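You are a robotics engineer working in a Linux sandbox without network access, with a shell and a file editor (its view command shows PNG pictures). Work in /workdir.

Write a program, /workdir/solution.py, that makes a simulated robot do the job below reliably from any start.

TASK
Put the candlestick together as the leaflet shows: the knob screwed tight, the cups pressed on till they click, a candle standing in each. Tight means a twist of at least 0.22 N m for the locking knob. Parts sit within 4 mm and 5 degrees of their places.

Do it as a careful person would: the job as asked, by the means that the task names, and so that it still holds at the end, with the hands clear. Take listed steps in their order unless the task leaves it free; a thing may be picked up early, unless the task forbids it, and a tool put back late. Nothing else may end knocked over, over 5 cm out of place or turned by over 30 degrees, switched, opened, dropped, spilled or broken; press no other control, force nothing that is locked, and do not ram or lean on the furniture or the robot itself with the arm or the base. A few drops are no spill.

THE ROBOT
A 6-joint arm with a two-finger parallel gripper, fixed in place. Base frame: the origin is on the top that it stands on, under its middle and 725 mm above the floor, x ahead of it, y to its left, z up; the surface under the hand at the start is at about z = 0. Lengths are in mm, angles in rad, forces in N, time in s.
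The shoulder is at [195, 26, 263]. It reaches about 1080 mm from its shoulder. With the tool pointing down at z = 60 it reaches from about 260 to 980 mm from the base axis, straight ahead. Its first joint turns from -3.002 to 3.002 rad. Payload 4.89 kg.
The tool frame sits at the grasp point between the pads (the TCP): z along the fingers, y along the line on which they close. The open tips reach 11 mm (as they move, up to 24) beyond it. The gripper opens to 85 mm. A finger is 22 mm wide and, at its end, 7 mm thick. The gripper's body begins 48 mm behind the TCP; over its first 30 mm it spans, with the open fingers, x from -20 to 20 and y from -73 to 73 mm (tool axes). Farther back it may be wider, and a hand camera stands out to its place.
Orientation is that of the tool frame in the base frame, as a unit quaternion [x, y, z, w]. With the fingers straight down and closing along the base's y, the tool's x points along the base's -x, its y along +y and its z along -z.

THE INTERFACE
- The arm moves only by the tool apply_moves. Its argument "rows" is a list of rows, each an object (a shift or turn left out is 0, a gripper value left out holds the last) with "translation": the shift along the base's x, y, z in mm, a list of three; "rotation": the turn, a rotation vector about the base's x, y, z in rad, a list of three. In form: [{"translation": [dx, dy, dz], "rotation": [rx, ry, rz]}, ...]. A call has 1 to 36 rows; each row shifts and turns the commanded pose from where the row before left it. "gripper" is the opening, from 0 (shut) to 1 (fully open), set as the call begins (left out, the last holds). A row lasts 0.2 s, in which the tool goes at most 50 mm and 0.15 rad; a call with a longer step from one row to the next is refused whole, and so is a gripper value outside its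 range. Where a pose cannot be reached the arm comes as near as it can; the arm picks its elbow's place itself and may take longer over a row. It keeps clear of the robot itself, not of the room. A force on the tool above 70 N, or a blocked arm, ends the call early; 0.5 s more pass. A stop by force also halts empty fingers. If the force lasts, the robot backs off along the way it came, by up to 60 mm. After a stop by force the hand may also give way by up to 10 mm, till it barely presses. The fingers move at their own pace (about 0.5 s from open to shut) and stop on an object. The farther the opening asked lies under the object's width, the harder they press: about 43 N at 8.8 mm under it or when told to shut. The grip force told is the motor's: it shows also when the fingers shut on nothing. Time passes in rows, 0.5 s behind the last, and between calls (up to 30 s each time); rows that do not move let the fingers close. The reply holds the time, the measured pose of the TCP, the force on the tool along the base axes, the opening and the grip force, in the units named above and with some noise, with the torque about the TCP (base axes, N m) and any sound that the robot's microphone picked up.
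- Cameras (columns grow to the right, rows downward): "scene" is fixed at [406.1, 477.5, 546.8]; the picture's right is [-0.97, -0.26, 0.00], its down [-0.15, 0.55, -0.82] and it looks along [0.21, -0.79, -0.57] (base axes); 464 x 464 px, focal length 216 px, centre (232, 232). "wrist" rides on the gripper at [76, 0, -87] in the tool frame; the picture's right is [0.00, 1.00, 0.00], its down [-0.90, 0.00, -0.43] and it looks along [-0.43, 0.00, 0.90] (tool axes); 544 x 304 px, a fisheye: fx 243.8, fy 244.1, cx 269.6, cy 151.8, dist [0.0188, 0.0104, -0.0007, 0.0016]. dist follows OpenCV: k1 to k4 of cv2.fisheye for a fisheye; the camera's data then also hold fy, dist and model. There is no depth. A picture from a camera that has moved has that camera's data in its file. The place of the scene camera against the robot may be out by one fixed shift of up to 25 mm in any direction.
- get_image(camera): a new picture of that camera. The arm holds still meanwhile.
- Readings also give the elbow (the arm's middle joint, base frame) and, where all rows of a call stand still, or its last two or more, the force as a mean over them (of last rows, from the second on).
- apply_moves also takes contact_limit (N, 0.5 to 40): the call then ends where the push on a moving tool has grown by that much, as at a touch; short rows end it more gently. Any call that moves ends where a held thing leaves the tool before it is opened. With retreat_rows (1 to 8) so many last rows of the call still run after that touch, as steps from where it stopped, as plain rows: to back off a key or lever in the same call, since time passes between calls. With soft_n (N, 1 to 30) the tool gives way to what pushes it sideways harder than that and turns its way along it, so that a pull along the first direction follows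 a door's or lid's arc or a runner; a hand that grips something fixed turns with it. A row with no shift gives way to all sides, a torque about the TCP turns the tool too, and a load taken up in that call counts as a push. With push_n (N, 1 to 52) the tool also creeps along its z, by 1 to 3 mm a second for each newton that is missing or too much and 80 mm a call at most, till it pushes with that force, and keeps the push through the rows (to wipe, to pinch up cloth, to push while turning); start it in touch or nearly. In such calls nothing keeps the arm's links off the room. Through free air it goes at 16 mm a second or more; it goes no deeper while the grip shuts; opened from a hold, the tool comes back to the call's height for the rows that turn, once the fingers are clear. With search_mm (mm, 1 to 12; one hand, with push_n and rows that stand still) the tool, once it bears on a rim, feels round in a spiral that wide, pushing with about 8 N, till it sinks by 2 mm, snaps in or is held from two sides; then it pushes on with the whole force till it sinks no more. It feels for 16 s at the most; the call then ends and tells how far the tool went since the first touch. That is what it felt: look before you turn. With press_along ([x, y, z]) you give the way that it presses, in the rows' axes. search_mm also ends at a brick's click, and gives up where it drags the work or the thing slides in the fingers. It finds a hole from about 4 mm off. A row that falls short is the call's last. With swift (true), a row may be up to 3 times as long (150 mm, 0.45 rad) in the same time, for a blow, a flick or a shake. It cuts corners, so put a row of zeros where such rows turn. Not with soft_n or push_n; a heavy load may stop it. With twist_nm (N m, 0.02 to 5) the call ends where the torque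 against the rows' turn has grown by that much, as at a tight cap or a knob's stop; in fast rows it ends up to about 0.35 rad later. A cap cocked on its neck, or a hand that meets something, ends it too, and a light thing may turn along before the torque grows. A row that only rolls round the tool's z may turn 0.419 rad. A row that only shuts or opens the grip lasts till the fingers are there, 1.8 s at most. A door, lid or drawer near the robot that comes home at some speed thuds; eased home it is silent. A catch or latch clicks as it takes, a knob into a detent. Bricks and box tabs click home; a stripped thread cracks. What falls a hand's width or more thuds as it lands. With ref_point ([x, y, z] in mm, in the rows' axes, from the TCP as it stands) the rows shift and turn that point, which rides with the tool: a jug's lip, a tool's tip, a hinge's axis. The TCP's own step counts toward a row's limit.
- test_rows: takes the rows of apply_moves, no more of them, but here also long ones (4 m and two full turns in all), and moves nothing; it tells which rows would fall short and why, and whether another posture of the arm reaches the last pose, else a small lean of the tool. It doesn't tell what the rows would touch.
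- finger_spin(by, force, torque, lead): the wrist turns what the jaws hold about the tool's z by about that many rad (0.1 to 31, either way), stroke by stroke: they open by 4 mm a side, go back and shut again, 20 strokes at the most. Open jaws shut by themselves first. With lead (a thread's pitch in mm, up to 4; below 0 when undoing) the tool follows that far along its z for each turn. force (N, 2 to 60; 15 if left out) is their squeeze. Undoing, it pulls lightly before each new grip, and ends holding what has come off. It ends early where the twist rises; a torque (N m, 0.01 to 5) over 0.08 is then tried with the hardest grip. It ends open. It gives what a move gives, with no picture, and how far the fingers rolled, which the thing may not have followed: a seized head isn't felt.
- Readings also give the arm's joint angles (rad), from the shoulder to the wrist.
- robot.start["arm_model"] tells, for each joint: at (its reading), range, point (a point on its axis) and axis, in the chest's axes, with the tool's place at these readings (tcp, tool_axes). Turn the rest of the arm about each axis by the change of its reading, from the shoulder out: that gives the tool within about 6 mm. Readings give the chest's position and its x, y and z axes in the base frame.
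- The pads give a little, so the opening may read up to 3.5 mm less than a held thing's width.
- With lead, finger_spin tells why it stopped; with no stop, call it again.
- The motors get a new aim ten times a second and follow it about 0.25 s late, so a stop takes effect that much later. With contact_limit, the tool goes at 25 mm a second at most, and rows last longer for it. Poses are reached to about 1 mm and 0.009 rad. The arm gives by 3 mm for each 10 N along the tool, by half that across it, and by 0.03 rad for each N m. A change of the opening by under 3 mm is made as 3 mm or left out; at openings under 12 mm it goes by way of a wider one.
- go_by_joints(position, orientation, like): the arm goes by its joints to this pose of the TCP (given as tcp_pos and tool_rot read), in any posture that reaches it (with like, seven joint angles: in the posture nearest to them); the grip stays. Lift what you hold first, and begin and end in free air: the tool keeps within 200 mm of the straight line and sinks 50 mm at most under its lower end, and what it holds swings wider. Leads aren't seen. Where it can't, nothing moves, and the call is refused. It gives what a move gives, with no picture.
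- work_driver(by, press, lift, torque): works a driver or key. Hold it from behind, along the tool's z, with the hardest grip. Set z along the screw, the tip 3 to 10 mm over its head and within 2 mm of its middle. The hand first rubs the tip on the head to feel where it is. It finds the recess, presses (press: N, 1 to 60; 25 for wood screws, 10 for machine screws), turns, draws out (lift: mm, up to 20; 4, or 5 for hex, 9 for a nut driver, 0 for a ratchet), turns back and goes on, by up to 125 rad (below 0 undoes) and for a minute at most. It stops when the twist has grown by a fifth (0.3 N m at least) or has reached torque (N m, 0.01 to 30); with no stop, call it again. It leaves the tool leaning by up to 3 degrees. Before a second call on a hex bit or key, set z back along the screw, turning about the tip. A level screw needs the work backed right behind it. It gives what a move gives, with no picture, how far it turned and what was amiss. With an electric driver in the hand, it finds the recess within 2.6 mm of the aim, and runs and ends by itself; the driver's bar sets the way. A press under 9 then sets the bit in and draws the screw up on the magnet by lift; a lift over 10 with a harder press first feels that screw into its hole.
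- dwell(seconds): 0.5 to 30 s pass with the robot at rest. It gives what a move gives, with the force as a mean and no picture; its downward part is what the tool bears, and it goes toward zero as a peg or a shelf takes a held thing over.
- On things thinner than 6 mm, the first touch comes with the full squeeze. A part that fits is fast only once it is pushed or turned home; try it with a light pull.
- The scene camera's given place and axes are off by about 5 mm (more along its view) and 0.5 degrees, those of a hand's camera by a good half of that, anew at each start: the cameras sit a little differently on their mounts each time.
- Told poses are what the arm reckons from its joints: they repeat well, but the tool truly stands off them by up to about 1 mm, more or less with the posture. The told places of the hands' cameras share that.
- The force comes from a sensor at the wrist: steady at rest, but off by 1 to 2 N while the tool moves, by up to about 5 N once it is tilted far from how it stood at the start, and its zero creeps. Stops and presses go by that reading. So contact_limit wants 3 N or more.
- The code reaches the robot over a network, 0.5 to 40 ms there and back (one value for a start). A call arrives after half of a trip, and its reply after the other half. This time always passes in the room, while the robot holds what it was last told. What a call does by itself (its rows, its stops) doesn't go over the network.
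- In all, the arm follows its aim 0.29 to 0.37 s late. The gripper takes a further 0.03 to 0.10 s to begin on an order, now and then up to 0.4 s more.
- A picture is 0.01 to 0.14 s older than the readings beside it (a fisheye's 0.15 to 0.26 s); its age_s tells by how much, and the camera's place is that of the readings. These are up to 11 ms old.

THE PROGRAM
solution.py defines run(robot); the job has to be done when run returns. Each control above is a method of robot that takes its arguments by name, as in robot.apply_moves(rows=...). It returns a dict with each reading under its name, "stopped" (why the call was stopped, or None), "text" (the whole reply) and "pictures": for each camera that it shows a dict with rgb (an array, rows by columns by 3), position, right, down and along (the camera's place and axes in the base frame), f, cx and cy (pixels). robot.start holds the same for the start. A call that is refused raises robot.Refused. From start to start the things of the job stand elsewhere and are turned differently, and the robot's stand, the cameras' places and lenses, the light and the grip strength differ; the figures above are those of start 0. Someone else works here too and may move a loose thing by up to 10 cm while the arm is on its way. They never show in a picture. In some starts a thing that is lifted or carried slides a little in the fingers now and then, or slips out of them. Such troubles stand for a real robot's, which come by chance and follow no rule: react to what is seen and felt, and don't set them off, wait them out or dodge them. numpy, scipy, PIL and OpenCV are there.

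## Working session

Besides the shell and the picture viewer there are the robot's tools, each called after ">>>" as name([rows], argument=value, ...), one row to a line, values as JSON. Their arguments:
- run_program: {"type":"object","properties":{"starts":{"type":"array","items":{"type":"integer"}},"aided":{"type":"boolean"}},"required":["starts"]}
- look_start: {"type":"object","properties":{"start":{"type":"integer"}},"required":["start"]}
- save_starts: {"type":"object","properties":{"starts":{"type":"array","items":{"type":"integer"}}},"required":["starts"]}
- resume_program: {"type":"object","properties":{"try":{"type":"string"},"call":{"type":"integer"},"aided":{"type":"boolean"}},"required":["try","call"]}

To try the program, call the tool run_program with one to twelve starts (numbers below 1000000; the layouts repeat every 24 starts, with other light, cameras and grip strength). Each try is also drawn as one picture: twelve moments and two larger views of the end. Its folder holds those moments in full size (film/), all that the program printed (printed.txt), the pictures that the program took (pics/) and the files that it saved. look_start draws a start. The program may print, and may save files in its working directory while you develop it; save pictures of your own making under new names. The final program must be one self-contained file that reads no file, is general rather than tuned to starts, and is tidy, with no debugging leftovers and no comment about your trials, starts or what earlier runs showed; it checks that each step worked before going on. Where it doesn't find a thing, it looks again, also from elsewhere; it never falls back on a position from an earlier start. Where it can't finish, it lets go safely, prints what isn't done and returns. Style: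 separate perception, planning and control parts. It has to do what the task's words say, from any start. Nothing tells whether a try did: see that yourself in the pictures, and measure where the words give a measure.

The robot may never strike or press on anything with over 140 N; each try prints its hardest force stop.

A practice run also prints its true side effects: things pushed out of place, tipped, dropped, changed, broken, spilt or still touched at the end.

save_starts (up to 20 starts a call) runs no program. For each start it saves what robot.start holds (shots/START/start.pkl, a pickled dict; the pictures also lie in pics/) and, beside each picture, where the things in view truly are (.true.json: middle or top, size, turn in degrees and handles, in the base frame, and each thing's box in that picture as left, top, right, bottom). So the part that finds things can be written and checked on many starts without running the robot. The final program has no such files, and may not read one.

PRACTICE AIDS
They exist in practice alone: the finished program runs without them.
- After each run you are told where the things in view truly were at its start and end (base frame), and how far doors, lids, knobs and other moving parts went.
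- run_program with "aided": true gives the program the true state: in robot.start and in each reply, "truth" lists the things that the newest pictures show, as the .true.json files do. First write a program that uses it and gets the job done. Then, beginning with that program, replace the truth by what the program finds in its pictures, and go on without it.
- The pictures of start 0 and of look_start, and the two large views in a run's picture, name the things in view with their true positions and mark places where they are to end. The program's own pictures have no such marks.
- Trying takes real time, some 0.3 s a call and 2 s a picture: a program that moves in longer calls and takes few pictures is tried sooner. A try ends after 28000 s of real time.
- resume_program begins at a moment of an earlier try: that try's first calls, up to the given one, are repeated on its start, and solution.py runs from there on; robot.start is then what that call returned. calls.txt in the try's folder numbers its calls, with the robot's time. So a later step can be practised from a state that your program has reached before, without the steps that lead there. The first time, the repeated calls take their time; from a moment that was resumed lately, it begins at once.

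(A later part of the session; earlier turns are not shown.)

```bash
cd /workdir; cat src/f_*.py src/g_*.py src/i_*.py
```

```text
# ======================================================================================
# Perception: telling where the parts are
# ======================================================================================

SURE = 0.55       # the quality of a fit that can be trusted
LIKELY = 0.35     # ... and of one that is better than no measurement


def nearest_views(views, point, solids, count=3):
    seeing = [view for view in views if view.sees(point[None], solids)[0]]
    return sorted(seeing, key=lambda view: norm(view.eye - point))[:count]


def overlap(first, second):
    """The share of the first solid that lies within the second."""
    points = carry(inverse(second[1]) @ first[1], first[0].filling(6))
    return float(np.mean(second[0].distance(points) < 1))


def levelled(shape, pose):
    """The same pose of a round shape, turned about its axis so that its x lies level."""
    if shape.period:
        return pose
    axis = pose[:3, 2]
    across = unit(np.cross(axis, UP)) if 0.05 < tilt_of(pose) < 3.09 else unit(EX - axis * axis[0])
    return frame(np.c_[across, np.cross(axis, across), axis], pose[:3, 3])


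def colour_evidence(shape, view, others):
    """For each pixel: from -0.5 to 0.5 as it has the shape's colour; 0 where that tells nothing."""
    seen = view.field()
    view.cover(seen, [solid for solid in others if solid[0].colour == shape.colour])
    return seen * (ramp(view.colour(shape.colour), 0.1, 0.6) - 0.5)


def colour_heap(shape, near, views, others):
    """The middle of the space round a point that has the shape's colour in the views, or None."""
    steps = np.arange(-130, 131, 4.0)
    grid = np.stack(np.meshgrid(near[0] + steps, near[1] + steps, np.arange(3, near[2] + 70, 4.0)), axis=-1)
    votes = np.array([sample(colour_evidence(shape, view, others), view.project(grid)) for view in views])
    filled = (votes.sum(0) > 0.7) & (votes.min(0) > -0.3)
    density = gaussian_filter(filled.astype(float), shape.reach / 10) * (1 - np.linalg.norm(grid - near, axis=-1) / 400)
    heap = filled & (np.linalg.norm(grid - grid.reshape(-1, 3)[density.argmax()], axis=-1) < 1.3 * shape.reach)
    return grid[heap].mean(0) if heap.sum() > 20 else None


def rank_silhouettes(shape, stances, shifts, views, others):
    """The stances, each moved by the shift at which it covers most of its colour and least else; best first."""
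    points = shape.filling(round(shape.reach / 18, 1))
    evidence = [cv2.copyMakeBorder(colour_evidence(shape, view, others), *[200] * 4, 0) for view in views]
    ranked = []
    for stance in stances:
        scores, middle = -1e6 * (shape.underside(stance) + shifts[:, 2] < -8), carry(stance, shape.middle)
        for view, image in zip(views, evidence):
            pixels = np.clip(view.project(carry(stance, points)) + 200.5, 50, np.array(image.shape[::-1]) - 50).astype(int)
            low, high = pixels.min(0), pixels.max(0) + 1
            mask = np.zeros((high - low)[::-1], np.float32)
            mask[pixels[:, 1] - low[1], pixels[:, 0] - low[0]] = 1
            mask = cv2.morphologyEx(mask, cv2.MORPH_CLOSE, np.ones((3, 3)))
            table = cv2.matchTemplate(image[low[1] - 48:high[1] + 48, low[0] - 48:high[0] + 48], mask, cv2.TM_CCORR)
            scores += sample(table, view.project(middle + shifts) - view.project(middle) + 48)
        ranked.append((scores.max(), shifted(stance, shifts[scores.argmax()])))
    return [pose for _, pose in sorted(ranked, key=lambda pair: -pair[0])]


def fit_resting(kind, pose, views, others, windows=(10, 6, 4, 2.5)):
    """Fit a part that rests about as given; an upright one may be on the table or in its holder."""
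    shape, standing = kind.shape, tilt_of(pose) < 0.3
    doubt = [6, 6, 0.3, 0, 0, 0.1 if shape.period or not standing else 0.0]
    rises = [height - shape.underside(pose) for height in {0.0, kind.raised}]
    rises = rises if standing and shape.underside(pose) < 20 else [0.0]
    fits = [(best_fit(shape, [shifted(pose, rise * UP)], views, doubt, others, windows), rise) for rise in rises]
    return max(fits, key=lambda pair: pair[0].quality + 0.1 * (abs(pair[1]) < 3))[0]


def fit_anyhow(kind, pose, views, others):
    """Fit a part that lies in any way near this pose, from views of several sides."""
    shape, middle = kind.shape, carry(pose, kind.shape.middle)

    def ranked(stances, sideways, upward):
        return rank_silhouettes(shape, stances, np.array(list(product(sideways, sideways, upward)), float), views, others)

    def polished(guesses):
        return best_fit(shape, guesses, views, [4, 4, 3, 0.15, 0.15, 0.15], others, (6, 4, 2.5))

    tilts = (0.0, *kind.rests) if shape.period else deg(np.arange(0, 181, 15))
    height = shape.underside(pose) - 8 if shape.underside(pose) > 45 else 0.0
    stances = [resting(shape, middle, yaw, tilt, height) for tilt in tilts
               for yaw in np.linspace(0, 2 * np.pi, 36 if shape.period else int(24 * np.sin(tilt)) + 1, False)]
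    fit = polished([pose] + ranked(stances, range(-20, 21, 2), range(0, 31, 3))[:8])
    heap = colour_heap(shape, middle, views, others) if fit.quality < SURE + 0.1 else None
    if heap is None:
        return fit
    rotations = Rotation.random(2000 if shape.period else 250, 0).as_matrix()
    rough = ranked([frame(r, heap - r @ shape.middle) for r in rotations], range(-24, 25, 4), range(-24, 25, 4))[:12]
    stances = [turned(stance, deg(vector), carry(stance, shape.middle))
               for stance in rough for vector in product((-9, 0, 9), repeat=3)]
    return max(fit, polished(ranked(stances, range(-8, 9, 2), range(-8, 9, 2))[:16]), key=lambda fit: fit.quality)


def spot_parts(chart, kind, count, ruled_out, fallen):
    """The likeliest places of up to so many parts of a kind; with fallen, lying ones are looked for too."""
    shape, found = kind.shape, []
    stances = [(0.0, kind.raised * (kind is not CUPS))] + [(tilt, 0.0) for tilt in kind.rests if fallen and shape.reach > 40]
    for tilt, height in stances:
        spots = [(score, pose, carry(pose, shape.middle)) for score, pose in chart.spot(shape, tilt, height)]
        spots = [spot for spot in spots if norm((spot[2] - SHOULDER)[:2]) < 1100 and not ruled_out(spot[2])]
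        for score, pose, middle in spots[:count + 3]:
            views = nearest_views(chart.views, middle, chart.blocking)
            if views:
                guesses = [pose, turned(pose, np.pi * UP, middle)] if shape.period else [pose]
                fit = max((fit_resting(kind, guess, views, chart.blocking, (5, 3, 2)) for guess in guesses),
                          key=lambda fit: fit.quality)
                found.append((score * (fit.quality + 0.1), Part(kind, levelled(shape, fit.pose), fit.quality > SURE)))
    parts = []
    for merit, part in sorted(found, key=lambda pair: -pair[0]):
        if merit > 0.08 and all(overlap(part.solid, other.solid) < 0.04 for other in parts):
            parts.append(part)
    note('spot', kind.name, [(round(m, 2), p.middle.round().tolist(), p.sure) for m, p in sorted(found, key=lambda pair: -pair[0])][:count + 2])  #DEV
    return parts[:count]


def spot_near(chart, shape, points, reach, least):
    """The best pose of a fixture that stands within reach of one of the points, or None."""
    for _, pose in chart.spot(shape, least=least):
        if any(norm((pose[:3, 3] - point)[:2]) < reach for point in points):
            return pose
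    return None


def fit_held(part, view, others):
    """Fit a held part, which may have slid or swung between the pads; its pose is in the tool's frame."""
    shape, pads = part.kind.shape, 6.0 * UP
    options = dict(others=others, axes=view.tool[:3, :3], pivot=carry(inverse(part.pose), pads))

    def fit_among(swings, slides_across, slides_out, looseness=0.04):
        guesses = [view.tool @ shifted(turned(part.pose, deg(swing) * EY, pads), x * EX + z * UP)
                   for swing, x, z in product(swings, slides_across, slides_out)]
        return best_fit(shape, guesses, [view], [1.5, 0.4, 1.5, 0.004, looseness, 0.004], windows=(7, 4, 2.5, 1.5), **options)

    fit = fit_among((0, -7, 7), (0,), (0,))
    if fit.quality < 0.85:
        wider = fit_among(range(-45, 46, 9), (0, -5, 5), (0, 6, 12, 18))
        fit = wider if wider.quality > fit.quality + 0.04 else fit
    if angle_between(fit.pose[:3, 2], (view.tool @ part.pose)[:3, 2]) < deg(3.2):
        steady = fit_among((0,), (0,), (0,), 0.004)
        fit = steady if steady.quality > fit.quality - 0.15 else fit
    return Fit(inverse(view.tool) @ fit.pose, fit.quality)


def fit_in_place(shape, pose, views, others):
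    """Fit the foot or a mounted part, which should be very near this pose."""
    doubt = [2, 2, 0.1, 0, 0, 0.03] if shape is FOOT else [2, 2, 0.5, 0.015, 0.015, 0.03 * bool(shape.period)]
    fits = [best_fit(shape, [pose], views, doubt, others, windows) for windows in ((4, 2.5), (10, 6, 4, 2.5))]
    return max(fits, key=lambda fit: fit.quality)


def fit_foot(views, guess, others):
    """Fit the foot near a guess, in whichever way it is turned."""
    plate = fit_shape(FOOT.plate, guess, views, [10, 10, 0.1, 0, 0, 0], [(post(40, FOOT_TOP), guess)], (14, 8, 5, 3))
    guesses = [turned(plate.pose, deg(yaw) * UP) for yaw in range(-45, 45, 9)]
    return best_fit(FOOT, guesses, views, [2, 2, 0.1, 0, 0, 0.1], others, (6, 4, 3))


def sits_at(shape, pose, seat):
    """Whether a part is down in a seat and straight; the seat's place is less certain than its height."""
    askew = norm(turn_vector(pose[:3, :3] @ seat[:3, :3].T)) if shape.period else tilt_of(pose)
    offset = carry(pose, shape.middle) - carry(seat, shape.middle)
    return norm(offset[:2]) < 8 and abs(offset[2]) < 4 and askew < deg(5)


# ======================================================================================
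# Planning: the arm's reach and its ways through the air
# ======================================================================================

SHOULDER = np.array([60.0, 0.0, 263.0])
UPPER_ARM, FOREARM, WRIST_LINK, TOOL_LENGTH = 425.0, 392.0, 100.0, 242.0
WRIST_SIDE, WRIST_WIDTH = 134.0, 127.0      # tool and forearm lie in two planes beside the first axis
ROLL_LIMIT = 3.0
REARING_LIMIT = 190.0       # how far the elbow may lean back: a wall may stand close behind the robot
SWING_LIMIT = -1.86         # beyond this the forearm meets the robot's mast
TOOL_DOWN = np.diag([-1.0, 1.0, -1.0])


class Posture:
    """How the arm stands for each of the given tool poses."""

    def __init__(self, poses):
        axis = poses[..., :3, 2]
        self.wrist = poses[..., :3, 3] - TOOL_LENGTH * axis
        self.swing = self.swing_for(self.wrist)
        ahead = np.stack([np.cos(self.swing), np.sin(self.swing), 0 * self.swing], axis=-1)
        left = np.cross(UP, ahead)
        link = unit(np.cross(axis, left))
        self.pitch = np.arctan2(-link[..., 2], (link * ahead).sum(-1))
        self.bank = np.arcsin(np.clip((axis * left).sum(-1), -1, 1))
        self.roll = np.arctan2((poses[..., :3, 1] * link).sum(-1), -(poses[..., :3, 0] * link).sum(-1))
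        middle = self.wrist - WRIST_LINK * link
        self.housings = np.stack([self.wrist, middle, middle - WRIST_WIDTH * left], axis=-2)
        forward, rise = ((middle - SHOULDER) * ahead).sum(-1), middle[..., 2] - SHOULDER[2]
        self.span = np.hypot(forward, rise)
        cosine = (UPPER_ARM ** 2 + self.span ** 2 - FOREARM ** 2) / (2 * UPPER_ARM * self.span)
        self.rearing = -UPPER_ARM * np.cos(np.arctan2(rise, forward) + np.arccos(np.clip(cosine, -1, 1)))
        self.radius = np.linalg.norm((self.wrist - SHOULDER)[..., :2], axis=-1)
        self.reachable = ((self.span < UPPER_ARM + FOREARM - 6) & (self.span > 135) & (self.radius > WRIST_SIDE + 40)
                          & (np.abs(self.roll) < ROLL_LIMIT) & (np.abs(self.bank) < 1.15)
                          & (self.rearing < REARING_LIMIT) & (self.swing > SWING_LIMIT))
        self.easy = self.reachable & (self.rearing < REARING_LIMIT - 70) & (self.swing > SWING_LIMIT + 0.04)

    @staticmethod
    def swing_for(wrist):
        offset = wrist - SHOULDER
        radius = np.maximum(np.hypot(offset[..., 0], offset[..., 1]), WRIST_SIDE)
        return np.arctan2(offset[..., 1], offset[..., 0]) - np.arcsin(WRIST_SIDE / radius)


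def glide(start, goal, step=48.0):
    """Tool poses, a row apart, on a line that bends round the robot and turns the wrist evenly."""
    ends = Posture(np.array([start, goal]))
    share = np.linspace(0, 1, 200)[:, None]
    wrist = (1 - share) * ends.wrist[0] + share * ends.wrist[1]
    outward = (wrist - SHOULDER) * [1, 1, 0]
    lack = np.minimum((1 - share) * ends.radius[0] + share * ends.radius[1], 430) - np.linalg.norm(outward, axis=1, keepdims=True)
    wrist += unit(outward) * np.maximum(lack, 0)
    angles = np.c_[ends.pitch, ends.bank, -ends.roll]
    rotations = (Rotation.from_rotvec(Posture.swing_for(wrist)[:, None] * UP)
                 * Rotation.from_euler('YXZ', (1 - share) * angles[0] + share * angles[1]))
    axes = rotations.as_matrix() @ TOOL_DOWN
    places = wrist + TOOL_LENGTH * axes[:, :, 2]
    effort = np.r_[0, np.cumsum(np.maximum(np.linalg.norm(np.diff(places, axis=0), axis=1) / step,
                                           (rotations[1:] * rotations[:-1].inv()).magnitude() / 0.14))]
    marks = np.linspace(0, effort[-1], int(effort[-1] * 1.06) + 2)[1:-1]
    return [frame(axes[k], places[k]) for k in np.searchsorted(effort, marks)] + [goal]


# ======================================================================================
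# Control: the hand
# ======================================================================================

STILL = {'translation': [0.0, 0.0, 0.0]}
FULL_OPENING, LOOKING_OPENING = 85.0, 14.0
GIVE = np.array([0.15, 0.15, 0.3])      # mm that the arm gives for each N


class Setback(Exception):
    """A step did not work, and may be tried again."""


class Hindered(Setback):
    """A move through what seemed free air fell short."""


class Lost(Setback):
    """A part has gone from the fingers or from its place, and has to be looked for."""

    def __init__(self, part, how):
        super().__init__(f'the {part.kind.name} {how}')
        self.part = part


def rows_through(poses, step=49.5, angle=0.148):
    """Rows that lead from the first pose through the others in straight lines."""
    rows = []
    for start, goal in zip(poses, poses[1:]):
        shift = goal[:3, 3] - start[:3, 3]
        vector = turn_vector(goal[:3, :3] @ start[:3, :3].T)
        count = int(max(1, np.ceil(norm(shift) / step), np.ceil(norm(vector) / angle)))
        rows += [{'translation': (shift / count).tolist(), 'rotation': (vector / count).tolist()}] * count
    return rows


class Hand:
    """The robot's hand: moves to absolute poses, grips, feels, listens and takes pictures."""

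    def __init__(self, robot, world):
        self.robot, self.world = robot, world
        self.reading = robot.start
        self.optics = Optics()
        self.settled = False
        self.held = None            # the held part, with its pose in the tool's frame
        self.held_width = 0.0
        self.free_force = np.zeros(3)
        self.clicked = False
        self.barred = []            # poses on the way to which the arm met something

    @property
    def pose(self):
        return frame(Rotation.from_quat(self.reading['tool_rot']).as_matrix(), self.reading['tcp_pos'])

    @property
    def width(self):
        return float(self.reading['grip_width'])

    @property
    def load(self):
        """The force on the tool beyond what it felt in free air."""
        return np.array(self.reading['force'], float) - self.free_force

    def balls(self, opening=None):
        widths = {round(self.width), round(self.width if opening is None else opening)}
        return np.vstack([hand_balls(width) for width in widths] + ([part_balls(*self.held.solid)] if self.held else []))

    def call(self, name, **arguments):
        self.reading = getattr(self.robot, name)(**arguments)
        self.settled = False
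        self.clicked |= bool(re.search(r'heard:.*(snap|click)', self.reading['text']))
        if self.held and (self.width < self.held_width - 6 or 'left the tool' in (self.reading['stopped'] or '')):
            part, self.held = Part(self.held.kind, self.pose @ self.held.pose, sure=False), None
            raise Lost(part, 'slipped out of the fingers')
        return self.reading['stopped']

    def run(self, rows, opening=None, **options):
        """Run rows; tells why they were cut short, if so."""
        if opening is not None:
            options['gripper'] = float(np.clip(opening / FULL_OPENING, 0, 1))
        for first in range(0, len(rows), 36):
            if self.call('apply_moves', rows=rows[first:first + 36], **options):
                return self.reading['stopped']
        self.settled = rows[-2:] == [STILL] * 2
        return None

    def move(self, *goals, step=49.5, settle=0, opening=None):
        """Go through free air, by way of the poses."""
        stopped = self.run(rows_through([self.pose, *goals], step) + [STILL] * settle, opening)
        if stopped and self.held:
            self.run([STILL] * 2)
        if stopped or goals and norm(self.pose[:3, 3] - goals[-1][:3, 3]) > (5 if settle else 15):
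            raise Hindered(f'a move fell short ({stopped})')

    def feel(self, *goals, limit, step=5.0):
        """Go gently by way of the poses, or until the push has grown by the limit."""
        return self.run(rows_through([self.pose, *goals], step), contact_limit=limit)

    def relieve(self):
        """Give way to what the tool presses on."""
        for _ in range(3):
            if norm(self.load) > 4:
                self.run([{'translation': (GIVE * self.load).tolist()}, STILL])

    def open_to(self, opening):
        self.held = None
        self.move(settle=2, opening=opening)

    def close_on(self, width):
        """Grip firmly; False if what is between the pads has another width."""
        self.move(settle=3, opening=max(width - 12, 0))
        return abs(self.width - width) < 0.1 * width + 1

    def can_follow(self, poses):
        thinned = poses[:-6:len(poses) // 28 + 1] + poses[-6:]
        return not self.robot.test_rows(rows=rows_through([self.pose, *thinned], 1000, 3)).get('would fall short')

    def travel(self, ways, opening=None):
        """Go to the first pose of the first way that can be followed to its end; tells which."""
        balls, solids = self.balls(opening), self.world.solids()
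        untried = [number for number, way in enumerate(ways) if not any(alike(way[0], pose, 60) for pose in self.barred)]
        for number in untried[:40]:
            first, *rest = ways[number]
            route = plan_route(self.pose, first, balls, solids)
            if route and self.can_follow(route + rest):
                try:
                    self.move(*route, settle=2, opening=opening)
                except Hindered:
                    self.barred.append(first)
                    raise
                self.free_force = np.array(self.reading['force'], float)
                return number
            note('no way', number, route is not None)  #DEV
        raise Setback('there is no free way for the arm')

    def look(self):
        if not self.settled:
            self.move(settle=2)
        return View(self.robot.get_image(camera='wrist')['pictures']['wrist'], self.optics, self.width)
```

```bash
cd /workdir; cat src/h_*.py
```

```text
# ======================================================================================
# Planning: room for the hand, routes, viewpoints, grips and placings
# ======================================================================================

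SPARE = 18.0          # how much wider than a part the fingers open
STANDOFF = 70.0       # how far behind a grip the hand stops to look
SHOVE = 60.0          # how far a part that cannot be gripped is shoved ...
RUN_UP = 16.0         # ... and from how far behind it the fingers start
HEADROOM = 105.0      # nothing that stands loose on the table is higher


@lru_cache(maxsize=None)
def hand_balls(width):
    """Balls (x, y, z, radius) in the tool's frame that fill the hand; the far ones are oversize."""
    half, tip = width / 2, tip_reach(width)
    finger = [(x * PAD_HALF, half + y, tip, 0.0) for x in (-1, 1) for y in (0, 7)]
    for back in (4, 10, 17, 24, 31):
        radius = 3.3 + 0.1 * back
        finger += [(x * (PAD_HALF - radius), half + radius, tip - back, radius) for x in (-1, 0, 1)]
    finger += [(0, half + 14, tip - 52, 19), (0, 0.6 * half + 32, tip - 75, 23), (0, 50, -80, 26), (0, 18, -68, 24)]
    body = [(0, 0, -112, 48), (0, 0, -155, 48), (0, 0, -200, 52), (76, 0, -90, 28), (60, 0, -118, 32), (-50, 0, -100, 33)]
    return np.vstack([finger, np.array(finger) * [1, -1, 1, 1], body])


def part_balls(shape, pose):
    points = carry(pose, shape.filling(7))
    return np.c_[points, np.full(len(points), 3.5)]


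def clearance(poses, balls, solids, floor=0.0):
    """For each tool pose: the least gap, up to 40, from the balls and the wrist to the solids and a floor."""
    poses = np.asarray(poses).reshape(-1, 4, 4)
    centres = np.einsum('nij,bj->nbi', poses[:, :3, :3], balls[:, :3]) + poses[:, None, :3, 3]
    centres = np.concatenate([centres, Posture(poses).housings], axis=1)
    radii = np.broadcast_to(np.r_[balls[:, 3], [68.0] * 3], centres.shape[:2])
    gaps = np.minimum(centres[..., 2] - radii - floor, 40.0)
    for shape, pose in solids:
        near = np.linalg.norm(centres - carry(pose, shape.middle), axis=-1) < shape.reach + radii + 40
        gaps[near] = np.minimum(gaps[near], shape.distance(carry(inverse(pose), centres[near])) - radii[near])
    return gaps.min(axis=1)


def backed(poses, back, lift=0.0):
    """Tool poses drawn back along their own axis and lifted."""
    poses = np.array(poses)
    poses[..., :3, 3] += lift * UP - back * poses[..., :3, 2]
    return poses


def working_room(poses, width, lift, solids):
    """For each pose: the least gap as the open hand comes or goes along its axis, and as the shut one rises."""
    stations = ([(width + SPARE, back, 0) for back in np.linspace(0, STANDOFF, 6)]
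                + [(width, 0, share * lift) for share in (0, 0.5, 1)])
    gaps = np.full(len(poses), np.inf)
    for opening, back, rise in stations:
        free = gaps > 0
        gaps[free] = np.minimum(gaps[free], clearance(backed(poses[free], back, rise), hand_balls(round(opening)), solids))
    return gaps


def line(*corners, step=12.0):
    """Closely spaced poses on the straight lines through the given ones."""
    poses = [corners[0]]
    for start, goal in zip(corners, corners[1:]):
        shift, vector = goal[:3, 3] - start[:3, 3], turn_vector(goal[:3, :3] @ start[:3, :3].T)
        count = int(max(norm(shift), 150 * norm(vector)) / step) + 1
        poses += [shifted(turned(start, vector * k / count), shift * k / count) for k in range(1, count + 1)]
    return poses


def within_reach(pose):
    """The pose, moved towards the middle of the arm's range as far as need be."""
    outward = unit((pose[:3, 3] - SHOULDER) * [1, 1, 0])
    inward = outward * np.sign(500 - norm((pose[:3, 3] - SHOULDER)[:2]))
    steps = sorted(product(range(0, 400, 10), range(0, 300, 20)), key=norm)
    options = np.array([shifted(pose, radial * inward + sideways * np.cross(UP, outward)) for radial, sideways in steps])
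    return options[Posture(options).easy.argmax()]


def climb(pose, lift):
    """Poses that rise from this one by so much, straight up for as long as the arm can."""
    if lift <= 0:
        return [pose]
    straight = np.array([shifted(pose, rise * UP) for rise in np.r_[np.arange(0, lift, 10), lift]])
    reachable = Posture(straight).reachable
    if reachable.all():
        return [pose, straight[-1]]
    return [pose, straight[max(reachable.argmin() - 1, 0)], within_reach(straight[-1])]


def plan_route(start, goal, balls, solids):
    """Tool poses that lead to the goal: up, across above everything, and down; None if there is no way."""
    def room(poses, floor=0.0):
        return clearance(poses, balls, solids, floor).min()

    def way_up(pose, height):
        for back in (0, 50, 110):
            drawn = backed(pose, back)
            poses = [pose] * bool(back) + climb(drawn, height - (carry(drawn, balls[:, :3])[:, 2] - balls[:, 3]).min())
            if (not back or Posture(drawn).reachable) and room(line(*poses)) > least:
                return poses
        return None

    at_ends = room([start, goal]) - 0.5
    least = min(2.0, at_ends)
    direct = line(start, goal)
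    if len(direct) < 7 and room(direct) > least:
        return [goal]
    options = []
    for height in (135, 170, 210, 250, 300, 360):
        up, down = way_up(start, height), way_up(goal, height)
        across = up and down and glide(up[-1], down[-1])
        if across and Posture(np.array(across)).reachable[2:].all():
            options.append((room(up[-1:] + across, HEADROOM), up[1:] + across + down[-2::-1] * (len(down) > 1)))
            if options[-1][0] > 25:
                break
    gap, route = max(options, key=lambda option: option[0], default=(-np.inf, None))
    return route if gap > min(8.0, at_ends) else None


def viewpoint(target, heading, lean, distance):
    """The tool pose that has the target in the middle of the picture."""
    camera = frame(pointing_down(heading, lean)) @ CAMERA_MOUNT
    return frame(pointing_down(heading, lean), target - distance * camera[:3, 2] - camera[:3, 3])


def overhang(world, poses):
    """How far the hand or the wrist comes over the edge of the known table, where a wall may stand."""
    points = np.concatenate([Posture(poses).housings, (poses @ CAMERA_MOUNT)[..., None, :3, 3]], axis=-2)
    return np.maximum(world.airspace.distance(points[..., 0], points[..., 1]).max(-1) + 50, 0)


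def plan_viewpoints(world, target, heading, lean, distance, balls, floor):
    """Free viewpoints with a clear sight of the target, those nearest to the wished one first."""
    solids = world.solids()
    changes = sorted(product(np.arange(-3, 3.1, 0.4) + 0.2, (0, -0.25, 0.25, -0.5, 0.5), (0, 40, 90, 160)),
                     key=lambda change: abs(change[0]) + 2.5 * abs(change[1]) + change[2] / 100)
    poses = np.array([viewpoint(target, heading + a, lean + b, distance + c) for a, b, c in changes])
    poses = poses[Posture(poses).easy]
    poses = poses[(clearance(poses, balls, solids) > 26) & (clearance(poses, balls, [], floor) > 10)]
    blocking = [(shape, pose) for shape, pose in solids if shape.distance(carry(inverse(pose), target[None]))[0] > 12]
    eyes = (poses @ CAMERA_MOUNT)[:, None, :3, 3]
    rays = eyes + np.linspace(0, 0.92, 30)[:, None] * (target - eyes)
    blocked = np.any([shape.distance(carry(inverse(pose), rays)).min(axis=1) < 2 for shape, pose in blocking], axis=0)
    return list(poses[np.argsort(overhang(world, poses) + 15 * blocked, kind='stable')])


def strain(world, poses, here):
    """A cost for nearing the arm's limits or the table's edge, and for rolling the wrist far from where it is."""
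    posture = Posture(poses)
    return (2 * np.abs(posture.roll - Posture(here).roll) + 12 * ramp(np.abs(posture.roll), 2.6, ROLL_LIMIT)
            + 12 * ramp(posture.span, 770, 811) + 12 * ramp(posture.radius, 260, 175)
            + 12 * ramp(posture.rearing, 40, REARING_LIMIT) + 12 * ramp(posture.swing, SWING_LIMIT + 0.1, SWING_LIMIT)
            + 0.15 * overhang(world, poses))


def crowding(gaps):
    return np.where(gaps < 0.8, np.inf, 25 * ramp(gaps, 2.2, 0.8) + 10 * ramp(gaps, 12, 0))


@dataclass
class Placing:
    cost: float
    tool: np.ndarray      # the tool as it lets go
    hover: float          # from how far above it comes down
    index: int = None     # the seat, or None on the table

    @property
    def way(self):
        return [backed(self.tool, 0, self.hover), self.tool, backed(self.tool, STANDOFF)]


def rank_placings(world, targets, extra, held, width, hover, here, indices):
    """Placings that bring the held part to the target poses, best first."""
    poses = np.array(targets) @ inverse(held)
    usable = np.flatnonzero(Posture(poses).reachable & Posture(backed(poses, 0, hover)).reachable
                            & Posture(backed(poses, STANDOFF)).reachable & (poses[:, 2, 2] < -0.3))
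    poses = poses[usable]
    gaps = working_room(poses, width, hover, world.solids())
    costs = np.asarray(extra)[usable] + crowding(gaps) + strain(world, poses, here)
    return [Placing(costs[k], poses[k], hover, indices[usable[k]]) for k in np.argsort(costs) if np.isfinite(costs[k])]


def plan_mounts(world, kind, held, width, here, taken=None):
    """Ways to bring a part, held at this pose in the tool's frame, to a free seat."""
    if angle_between(held[:3, 2], -UP) > kind.most_lean:
        return []
    spins = [0.0] if kind.shape.period else np.arange(0, 6.28, deg(15))
    indices, targets = zip(*[(index, world.seat(kind, index) @ upright(0, 0, 0, spin))
                             for index in world.free_seats(kind) for spin in spins])
    tools = np.array(targets) @ inverse(held)
    extra = np.zeros(len(targets))
    for part in world.loose:      # a seat over a part that is still to be fetched is better filled late
        if part.kind is kind and part is not taken and not kind.shape.period:
            extra += 40 * ramp(np.linalg.norm((np.array(targets)[:, :3, 3] - part.middle)[:, :2], axis=1), 130, 50)
    if kind is CUPS:      # the camera should see the arm from its side
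        askew = [wrap(bearing(-tool[:3, 0]) - bearing(world.seat(kind, k)[:3, 0])) for k, tool in zip(indices, tools)]
        extra += 14 * np.abs(np.abs(askew) - deg(60))
    if kind is KNOBS:     # the wrist should have room for a first turn
        extra += 30 * ramp(Posture(tools).roll, -0.5, 0.5)
    return rank_placings(world, targets, extra, held, width, kind.hover, here, indices)


def free_places(world, count=6):
    """Places among the things on the table where it is bare and in easy reach."""
    chart = world.chart
    bare = cv2.blur(chart.layer('table', 0), (15, 15))[::6, ::6]
    places = np.stack([chart.X[::6, ::6], chart.Y[::6, ::6], np.full(bare.shape, 8.0)], axis=-1)[bare > 0.3]
    tools = np.array([frame(pointing_down(yaw), place + 60 * UP) for place, yaw in zip(places, Posture.swing_for(places))])
    posture = Posture(tools.reshape(-1, 4, 4))
    handy = posture.easy & (posture.swing > SWING_LIMIT + 0.15) & (clearance(tools, hand_balls(50), world.surroundings()) > 15)
    gaps = np.min([shape.distance(carry(inverse(pose), places)) for shape, pose in world.solids()], axis=0)
    from_foot, from_shoulder = (np.linalg.norm((places - point)[:, :2], axis=1) for point in (world.foot[:3, 3], SHOULDER))
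    merits = (np.minimum(gaps, 130) + 100 * bare[bare > 0.3] - 2 * np.maximum(220 - from_foot, 0)
              - np.maximum(world.airspace.distance(places[:, 0], places[:, 1]) + 200, 0)
              - 0.5 * np.maximum(from_foot - 300, 0) - 0.5 * np.maximum(np.abs(from_shoulder - 540) - 100, 0))
    chosen = []
    for k in np.argsort(-merits):
        if len(chosen) < count and handy[k] and gaps[k] > 60 and all(norm(places[k] - other) > 70 for other in chosen):
            chosen.append(places[k])
    return chosen


def plan_put_downs(world, kind, held, width, here, places, former_tilt):
    """Ways to stand a held part on the table, or else to lay it there with little tilt and its top to the robot."""
    jaws, targets, extra = bearing(held[1, :3]), [], []
    for (rank, place), tilt, yaw in product(enumerate(places), (0.0, *kind.rests), np.arange(0, 6.28, deg(30))):
        lying = 50 + 20 * abs(tilt) + 150 * (abs(tilt) > former_tilt - deg(20)) if tilt else 0.0
        for spin in (-jaws, np.pi - jaws) if tilt and not kind.shape.period else (0.0,):
            targets.append(resting(kind.shape, place, yaw, tilt, spin=spin))
            extra.append(3 * rank + lying + 10 * targets[-1][:2, 2] @ unit((place - SHOULDER)[:2]))
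    return rank_placings(world, targets, extra, held, width, 50.0, here, [None] * len(targets)) if targets else []


@dataclass
class Pick:
    cost: float
    grip: Grip
    tool: np.ndarray      # the tool as it grips
    lift: float           # how far the part has to rise before it is free

    @property
    def way(self):
        return [backed(self.tool, STANDOFF), self.tool, backed(self.tool, 0, self.lift), backed(self.tool, 40, self.lift)]


def plan_picks(world, part, here, ignored=()):
    """Ways to grip a loose part from which it can be mounted, or else put down better; best first."""
    kind, solids = part.kind, world.solids(part, *ignored)
    underside = kind.shape.underside(part.pose)
    lift = max(32.0, kind.entry + 6) if underside > 45 else 32.0 if underside > 3 else 8.0
    picks = []
    for width in {grip.width for grip in kind.grips}:
        choice = [grip for grip in kind.grips if grip.width == width]
        poses = part.pose @ np.array([grip.pose for grip in choice])
        usable = np.flatnonzero((poses[:, 2, 2] < -0.45) & (np.abs(poses[:, 2, 1]) < 0.5) & Posture(poses).reachable
                                & Posture(backed(poses, STANDOFF)).reachable & Posture(backed(poses, 40, lift)).reachable)
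        poses = poses[usable]
        gaps = np.minimum(working_room(poses, width, lift, solids),
                          clearance(backed(poses, 40, lift), hand_balls(round(width)), solids))
        costs = crowding(gaps) + strain(world, poses, here) + 40 * np.abs(poses[:, 2, 1])
        picks += [Pick(cost + choice[k].cost, choice[k], pose, lift)
                  for k, pose, cost in zip(usable, poses, costs) if np.isfinite(cost)]
    places, onward, best = None, {}, np.inf
    for pick in sorted(picks, key=lambda pick: pick.cost):
        grip = pick.grip
        if grip.family not in onward and pick.cost < best + 30:
            held = inverse(grip.pose)
            placings, detour = plan_mounts(world, kind, held, grip.width, pick.tool, part), 0.0
            if not placings:
                places = places or free_places(world)
                placings = plan_put_downs(world, kind, held, grip.width, pick.tool, places, tilt_of(part.pose))
                detour = 60.0
            onward[grip.family] = detour + placings[0].cost if placings else np.inf
        pick.cost += onward.get(grip.family, np.inf)
        best = min(best, pick.cost)
    return sorted((pick for pick in picks if np.isfinite(pick.cost)), key=lambda pick: pick.cost)


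def plan_shoves(world, part, here):
    """Ways (above, behind, through, up) for the shut fingers to shove a part out into the open; best first."""
    solids, balls, places = world.solids(part), hand_balls(0), free_places(world)
    body, ways, costs = carry(part.pose, part.kind.shape.filling(4)), [], []
    hands = np.array([frame(pointing_down(deg(heading), lean))
                      for heading, lean in product(range(0, 360, 30), (0, 0.3, -0.3, 0.6, -0.6, 0.9, -0.9))])
    hands = backed(hands, tip_reach(0))
    lowest = np.array([(carry(pose, balls[:, :3])[:, 2] - balls[:, 3]).min() for pose in hands])
    hands[:, 2, 3] += part.kind.shape.underside(part.pose) + 4 - lowest
    for ahead in map(level, deg(np.arange(0, 360, 20))):
        gaps = [min(shape.distance(carry(inverse(pose), body + distance * ahead)).min() for shape, pose in solids)
                for distance in np.linspace(0, SHOVE, 6)]
        if min(gaps) < min(gaps[0], 0) - 1.5 or not places:
            continue
        in_line = np.abs((body - part.middle) @ np.cross(UP, ahead)) < 14
        rear = ((body[in_line] - part.middle) @ ahead).min()
        behind, through = hands.copy(), hands.copy()
        behind[:, :2, 3] += (part.middle + (rear - 10 - RUN_UP) * ahead)[:2]
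        through[:, :2, 3] += (part.middle + (rear - 10 + SHOVE) * ahead)[:2]
        options = np.stack([backed(behind, STANDOFF), behind, through, backed(through, STANDOFF)], axis=1)
        options = options[Posture(options).reachable.all(axis=1)]
        room = np.full(len(options), np.inf)
        for leg, share in product(range(3), np.linspace(0, 1, 5)):
            poses = (1 - share) * options[room > 0, leg] + share * options[room > 0, leg + 1]
            room[room > 0] = np.minimum(room[room > 0], clearance(poses, balls, solids + [part.solid] * (leg == 0)))
        if room.max(initial=0) < 1:
            continue
        moved = Part(part.kind, shifted(part.pose, SHOVE * ahead))
        before, after = (min(norm(p.middle - place) for place in places) for p in (part, moved))
        gain = before - after + 150 * bool(plan_picks(world, moved, here, [part]))
        if gain > 0:
            ways += list(options)
            costs += list(crowding(room) + strain(world, options[:, 1], here) + 20 * options[:, 1, 2, 2] - 0.6 * gain)
    return [list(ways[k]) for k in np.argsort(costs) if np.isfinite(costs[k])]


def aligned(tool, held, target, round_part):
    """The tool pose nearest to this one that puts the held part at the target."""
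    if not round_part:
        return target @ inverse(held)
    part = tool @ held
    part = turned(part, unit(np.cross(part[:3, 2], target[:3, 2])) * angle_between(part[:3, 2], target[:3, 2]))
    return frame(part[:3, :3], target[:3, 3]) @ inverse(held)
```

```bash
cd /workdir; cat src/j_*.py; cat dev/harness.py
```

```text
# ======================================================================================
# Control: looking for things
# ======================================================================================

def facing(point):
    """The camera's heading over a point when the wrist is not rolled."""
    return float(Posture.swing_for(point))


def towards(point, nearest, farthest):
    """The place on the table under a point, brought within these distances of the shoulder."""
    offset = (point - SHOULDER) * [1, 1, 0]
    return SHOULDER * [1, 1, 0] + unit(offset) * np.clip(norm(offset), nearest, farthest)


class Scout:
    """Takes the camera to where things can be seen, and keeps the world up to date."""

    def __init__(self, hand, world):
        self.hand, self.world = hand, world
        self.misses = []        # (kind, place) where a close look showed no such part

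    def view(self, target, heading, lean, distance, floor=HEADROOM):
        """A picture of the target from the wished viewpoint or the nearest free one."""
        hand = self.hand
        opening = None if hand.held else LOOKING_OPENING
        poses = plan_viewpoints(self.world, target, heading, lean, distance, hand.balls(opening), floor)
        hand.travel([[pose] for pose in poses], opening)
        view = hand.look()
        if hand.held:
            view.own_parts.append((hand.held.kind.shape, view.tool @ hand.held.pose))
        return view

    def overview(self, place, heading):
        """A picture of the table round a place, from high up."""
        target = towards(place, 330, 850)
        return self.view(target, heading + np.pi * (abs(wrap(heading - facing(target))) > 2.2), -0.3, 420)

    def views_round(self, target, distance, twist=0.0, floor=HEADROOM):
        """Three pictures of the target, from different sides."""
        sides = [(-1.6, -0.3), (0.0, 0.35), (1.6, 0.0)][::1 if Posture(self.hand.pose).roll > 0 else -1]
        return [self.view(target, facing(target) + side + twist, lean, distance, floor) for side, lean in sides]

    def lookouts(self):
        """Places all round the work, to look at when something is missing."""
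        home = bearing((self.hand.pose if self.world.foot is None else self.world.foot)[:3, 3] - SHOULDER)
        return [SHOULDER + radius * level(home + swing)
                for swing in (0, 0.6, -0.6, 1.2, -1.2) for radius in (380, 700) if abs(home + swing) < 2.1]

    def survey(self):
        """Find the leaflet and the foot, calibrate the camera on the foot, and find the parts."""
        hand, world, start = self.hand, self.world, self.hand.pose[:3, 3]
        pictures = hand.robot.start['pictures']
        first = [View(pictures['scene'], Optics()), View(pictures['wrist'], hand.optics, hand.width)]
        start, views = towards(start, 0, 430), []
        for side in (0.75, -0.75):
            pose = within_reach(frame(pointing_down(facing(start) + side, -0.15), start + 400 * UP))
            hand.move(*glide(hand.pose, pose), settle=2, opening=LOOKING_OPENING)
            views.append(hand.look())
        hand.optics.learn_cast(views, towards(start, 0, 300))
        first[0].optics.learn_cast(first[:1], towards(start, 0, 300))
        leaflet = find_leaflet(Chart(first + views, STAND))
        note('leaflet', leaflet is not None and (leaflet[:2, 3], np.degrees(bearing(leaflet[:3, 0]))))  #DEV
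        if leaflet is not None:
            world.fixtures.update({LEAFLET: leaflet, WALL: leaflet})
        world.widen_airspace(Chart(first + views, world.surroundings()).bare_table())
        views += self.find_foot(first + views, self.calibrate)
        chart = Chart(views, world.surroundings() + world.candlestick())
        racks = [carry(pose, kind.shape.middle) for kind in (CANDLES, ARMS)
                 for _, pose in chart.spot(kind.shape, height=kind.raised, least=0.1)[:1]]
        heading = bearing(racks[0] - racks[-1]) + np.pi / 2 if racks else facing(start)
        places = racks[:1] + [world.foot[:3, 3]] + racks[1:]
        views += [self.overview(place + 80 * unit((start - place) * [1, 1, 0]), heading) for place in places]
        self.take_stock(views)

    def calibrate(self, guess):
        views = self.views_round(guess[:3, 3] + 90 * UP, 170)
        self.hand.optics.error = np.eye(4)
        return calibrate_on_foot(views, guess), views

    def find_foot(self, views, measure):
        """Spot the foot in these views or in new ones, and measure it from close by; gives the close views."""
        world, tried = self.world, []
        for place in self.lookouts():
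            spots = [pose for _, pose in Chart(views, world.surroundings()).spot(FOOT.plate, least=0.12)
                     if 200 < norm((pose[:3, 3] - SHOULDER)[:2]) < 850 and all(norm(pose[:3, 3] - p) > 15 for p in tried)]
            if spots:
                tried.append(spots[0][:3, 3])
                fit, close = measure(spots[0])
                note('foot', tried[-1], fit.quality, fit.pose[:3, 3], self.hand.optics.error[:3, 3])  #DEV
                if fit.quality > SURE:
                    world.move_foot(fit.pose)
                    return close
                views = views + close
            views = views + [self.overview(place, facing(place) + 0.8)]
        raise Setback('the foot was not found')

    def find_foot_again(self):
        """Find the foot after it has been moved."""
        world, former = self.world, self.world.foot
        top = max(carry(pose, shape.corners)[:, 2].max() for shape, pose in world.candlestick())

        def measure(guess):
            guess = frame(former[:3, :3], guess[:3, 3])
            views = self.views_round(guess[:3, 3] + 90 * UP, top + 120, floor=top)
            return fit_foot(views, guess, [(kind.shape, guess @ pose) for (kind, _), pose in world.mounted.items()]), views

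        centre = former[:3, 3]
        self.find_foot([self.view(centre, facing(centre) + side, -0.3, 450, top) for side in (0.8, -0.8)], measure)

    def take_stock(self, views, fallen=None):
        """Find the loose parts anew; those of one kind may have fallen over."""
        world = self.world
        world.chart = chart = Chart(views, world.surroundings() + world.candlestick())
        world.widen_airspace(chart.bare_table())
        world.loose = []
        for kind in (ARMS, CANDLES, KNOBS, CUPS):
            def ruled_out(place):
                return sum(other is kind and norm((place - missed)[:2]) < 25 for other, missed in self.misses) > 1

            count = len(world.free_seats(kind))
            parts = spot_parts(chart, kind, count, ruled_out, kind is fallen) if count else []
            world.loose += sorted(parts, key=lambda part: norm(part.middle - world.foot[:3, 3]))
            if parts and kind.holder:
                pose = spot_near(chart, kind.holder, [part.middle for part in parts], 500 if kind is CUPS else 100, 0.3)
                if pose is not None:
                    world.holders[kind.holder] = pose
            if kind is CANDLES:
                chart.cover([part.solid for part in parts if part.sure])
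        mug = spot_near(chart, MUG, [world.foot[:3, 3]], 900, 0.2)
        if mug is not None:
            world.fixtures[MUG] = mug

    def search(self, kind, near=None):
        """Look over the table again for parts of a kind, first round a given place."""
        if near is not None and self.search_seats(kind, near, 60):
            return
        world, places = self.world, [] if near is None else [near]
        for place in [part.middle for part in world.loose] + [world.foot[:3, 3]]:
            if all(norm((place - other)[:2]) > 190 for other in places):
                places.append(place)
        views = [self.overview(places[0], facing(places[0]) - 0.9)]
        views += [self.overview(place, facing(place) + 0.9) for place in places]
        further = self.lookouts()
        while True:
            self.take_stock(views, kind)
            if any([part.sure or self.examine(part) for part in world.loose_parts(kind)]):
                return
            if not further:
                if self.search_seats(kind, world.foot[:3, 3], np.inf):
                    return
                raise Setback(f'no loose {kind.name} was found')
            views += [self.overview(place, facing(place) + side) for place, side in zip(further, (0.7, -0.7))]
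            further = further[2:]

    def search_seats(self, kind, near, reach):
        """Look whether a part has come to rest on a free seat near a place."""
        for index in self.world.free_seats(kind):
            part = Part(kind, self.world.seat(kind, index), sure=False)
            if norm((part.middle - near)[:2]) < reach:
                self.world.loose.insert(0, part)
                if self.examine(part):
                    return True
        return False

    def examine(self, part):
        """Look at a loose part from three sides to learn how it lies; False, and forget it, if it is not there."""
        world, kind = self.world, part.kind
        views = self.views_round(part.middle, 230, twist=0.8 * (len(self.misses) % 2))
        for shape, pose in world.holders.items():
            if shape.distance(carry(inverse(pose), part.middle[None]))[0] < 60:
                fit = best_fit(shape, [pose], views, [6, 6, 0.1, 0, 0, 0.06], [other.solid for other in world.loose])
                note('holder', fit.quality, fit.pose[:3, 3] - pose[:3, 3])  #DEV
                world.holders[shape] = fit.pose if fit.quality > 0.3 else pose
        fit = fit_anyhow(kind, part.pose, views, world.solids(part))
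        note('examined', kind.name, fit.quality, carry(fit.pose, kind.shape.middle), np.degrees(tilt_of(fit.pose)))  #DEV
        twin = any(overlap((kind.shape, fit.pose), solid) > 0.5 for solid in world.solids(part) if solid[0] is kind.shape)
        if fit.quality < SURE or twin:
            self.misses.append((kind, part.middle))
            world.loose.remove(part)
            return False
        standing = tilt_of(fit.pose) < deg(4) and kind.shape.underside(fit.pose) < 20
        pose = straightened(fit.pose, carry(fit.pose, kind.shape.middle)) if standing else fit.pose
        part.pose, part.sure = levelled(kind.shape, shifted(pose, max(-kind.shape.underside(pose), 0) * UP)), True
        return True

    def confirm(self, kind, index, views):
        """Check that a mounted part sits at its seat; if not, it counts as loose again."""
        world = self.world
        seat = world.placed(kind, index)[1]
        fit = fit_in_place(kind.shape, seat, views, world.candlestick((kind, index)))
        note('confirm', kind.name, index, fit.quality, (inverse(seat) @ fit.pose)[:3, 3], np.degrees(tilt_of(fit.pose)))  #DEV
        if fit.quality > SURE and sits_at(kind.shape, fit.pose, seat):
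            return True
        self.find_foot_again()
        seat = world.placed(kind, index)[1]
        part, was = Part(kind, seat, sure=False), world.mounted.pop((kind, index))
        world.loose.insert(0, part)
        if self.examine(part) and sits_at(kind.shape, part.pose, seat):
            world.loose.remove(part)
            world.mounted[kind, index] = was
        return (kind, index) in world.mounted


import pickle as _pk
np.set_printoptions(precision=2,suppress=True,linewidth=200)
class Spy:
    """dev only: logs calls and saves pictures"""
    def __init__(s,robot,verbose=True):
        s.r=robot; s.start=robot.start; s.Refused=robot.Refused; s.n=0; s.last=robot.start; s.truth=robot.start.get('truth'); s.verbose=verbose
        s.log=open('log.txt','w')
        _pk.dump(dict(robot.start),open('start.pkl','wb'))
    def __getattr__(s,name):
        def f(**kw):
            s.n+=1
            r=getattr(s.r,name)(**kw)
            if r.get('truth') is not None: s.truth=r['truth']
            if name=='get_image':
                _pk.dump(dict(r['pictures'][kw['camera']],width=s.last['grip_width'],tcp=s.last['tcp_pos'],rot=s.last['tool_rot'],truth=r.get('truth')),open(f'v{s.n:03d}.pkl','wb'))
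                s.log.write(f'[{s.n}] picture {kw["camera"]}\n')
            elif name=='test_rows': s.log.write(f'[{s.n}] test {r["text"]}\n')
            else:
                s.last=r
                skip=('time','tcp_pos','tool_rot','force:','torque','grip_','joint','elbow','chest')
                extra=' | '.join(l for l in r['text'].split('\n') if not l.startswith(skip))
                o={k:v for k,v in kw.items() if k!='rows'}
                s.log.write(f"[{s.n}] t={r['time']} {name} {len(kw.get('rows',[]))} {o} p={r['tcp_pos']} R={r['tool_rot']} q={r['joint angles'][:2]} F={r['force']} M={r['torque']} w={r['grip_width']} g={r['grip_force']} stopped={r['stopped']} {extra}\n")
            s.log.flush()
            return r
        return f
    def say(s,*a):
        s.log.write('   # '+' '.join(str(x) for x in a)+'\n'); s.log.flush()
    def things(s,name): return [t for t in s.truth if name in t['name']]
_SPY=[]
def spy(robot):
    _SPY.append(Spy(robot)); return _SPY[-1]
def _fmt(x):
    if isinstance(x,(float,np.floating)): return f'{x:.2f}'
    if isinstance(x,np.ndarray): return '['+' '.join(f'{v:.1f}' for v in x.ravel())+']'
    if isinstance(x,(tuple,list)): return '('+' '.join(_fmt(v) for v in x)+')'
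    return str(x)
def note(*a):
    if _SPY: _SPY[-1].say(*[_fmt(x) for x in a])
```

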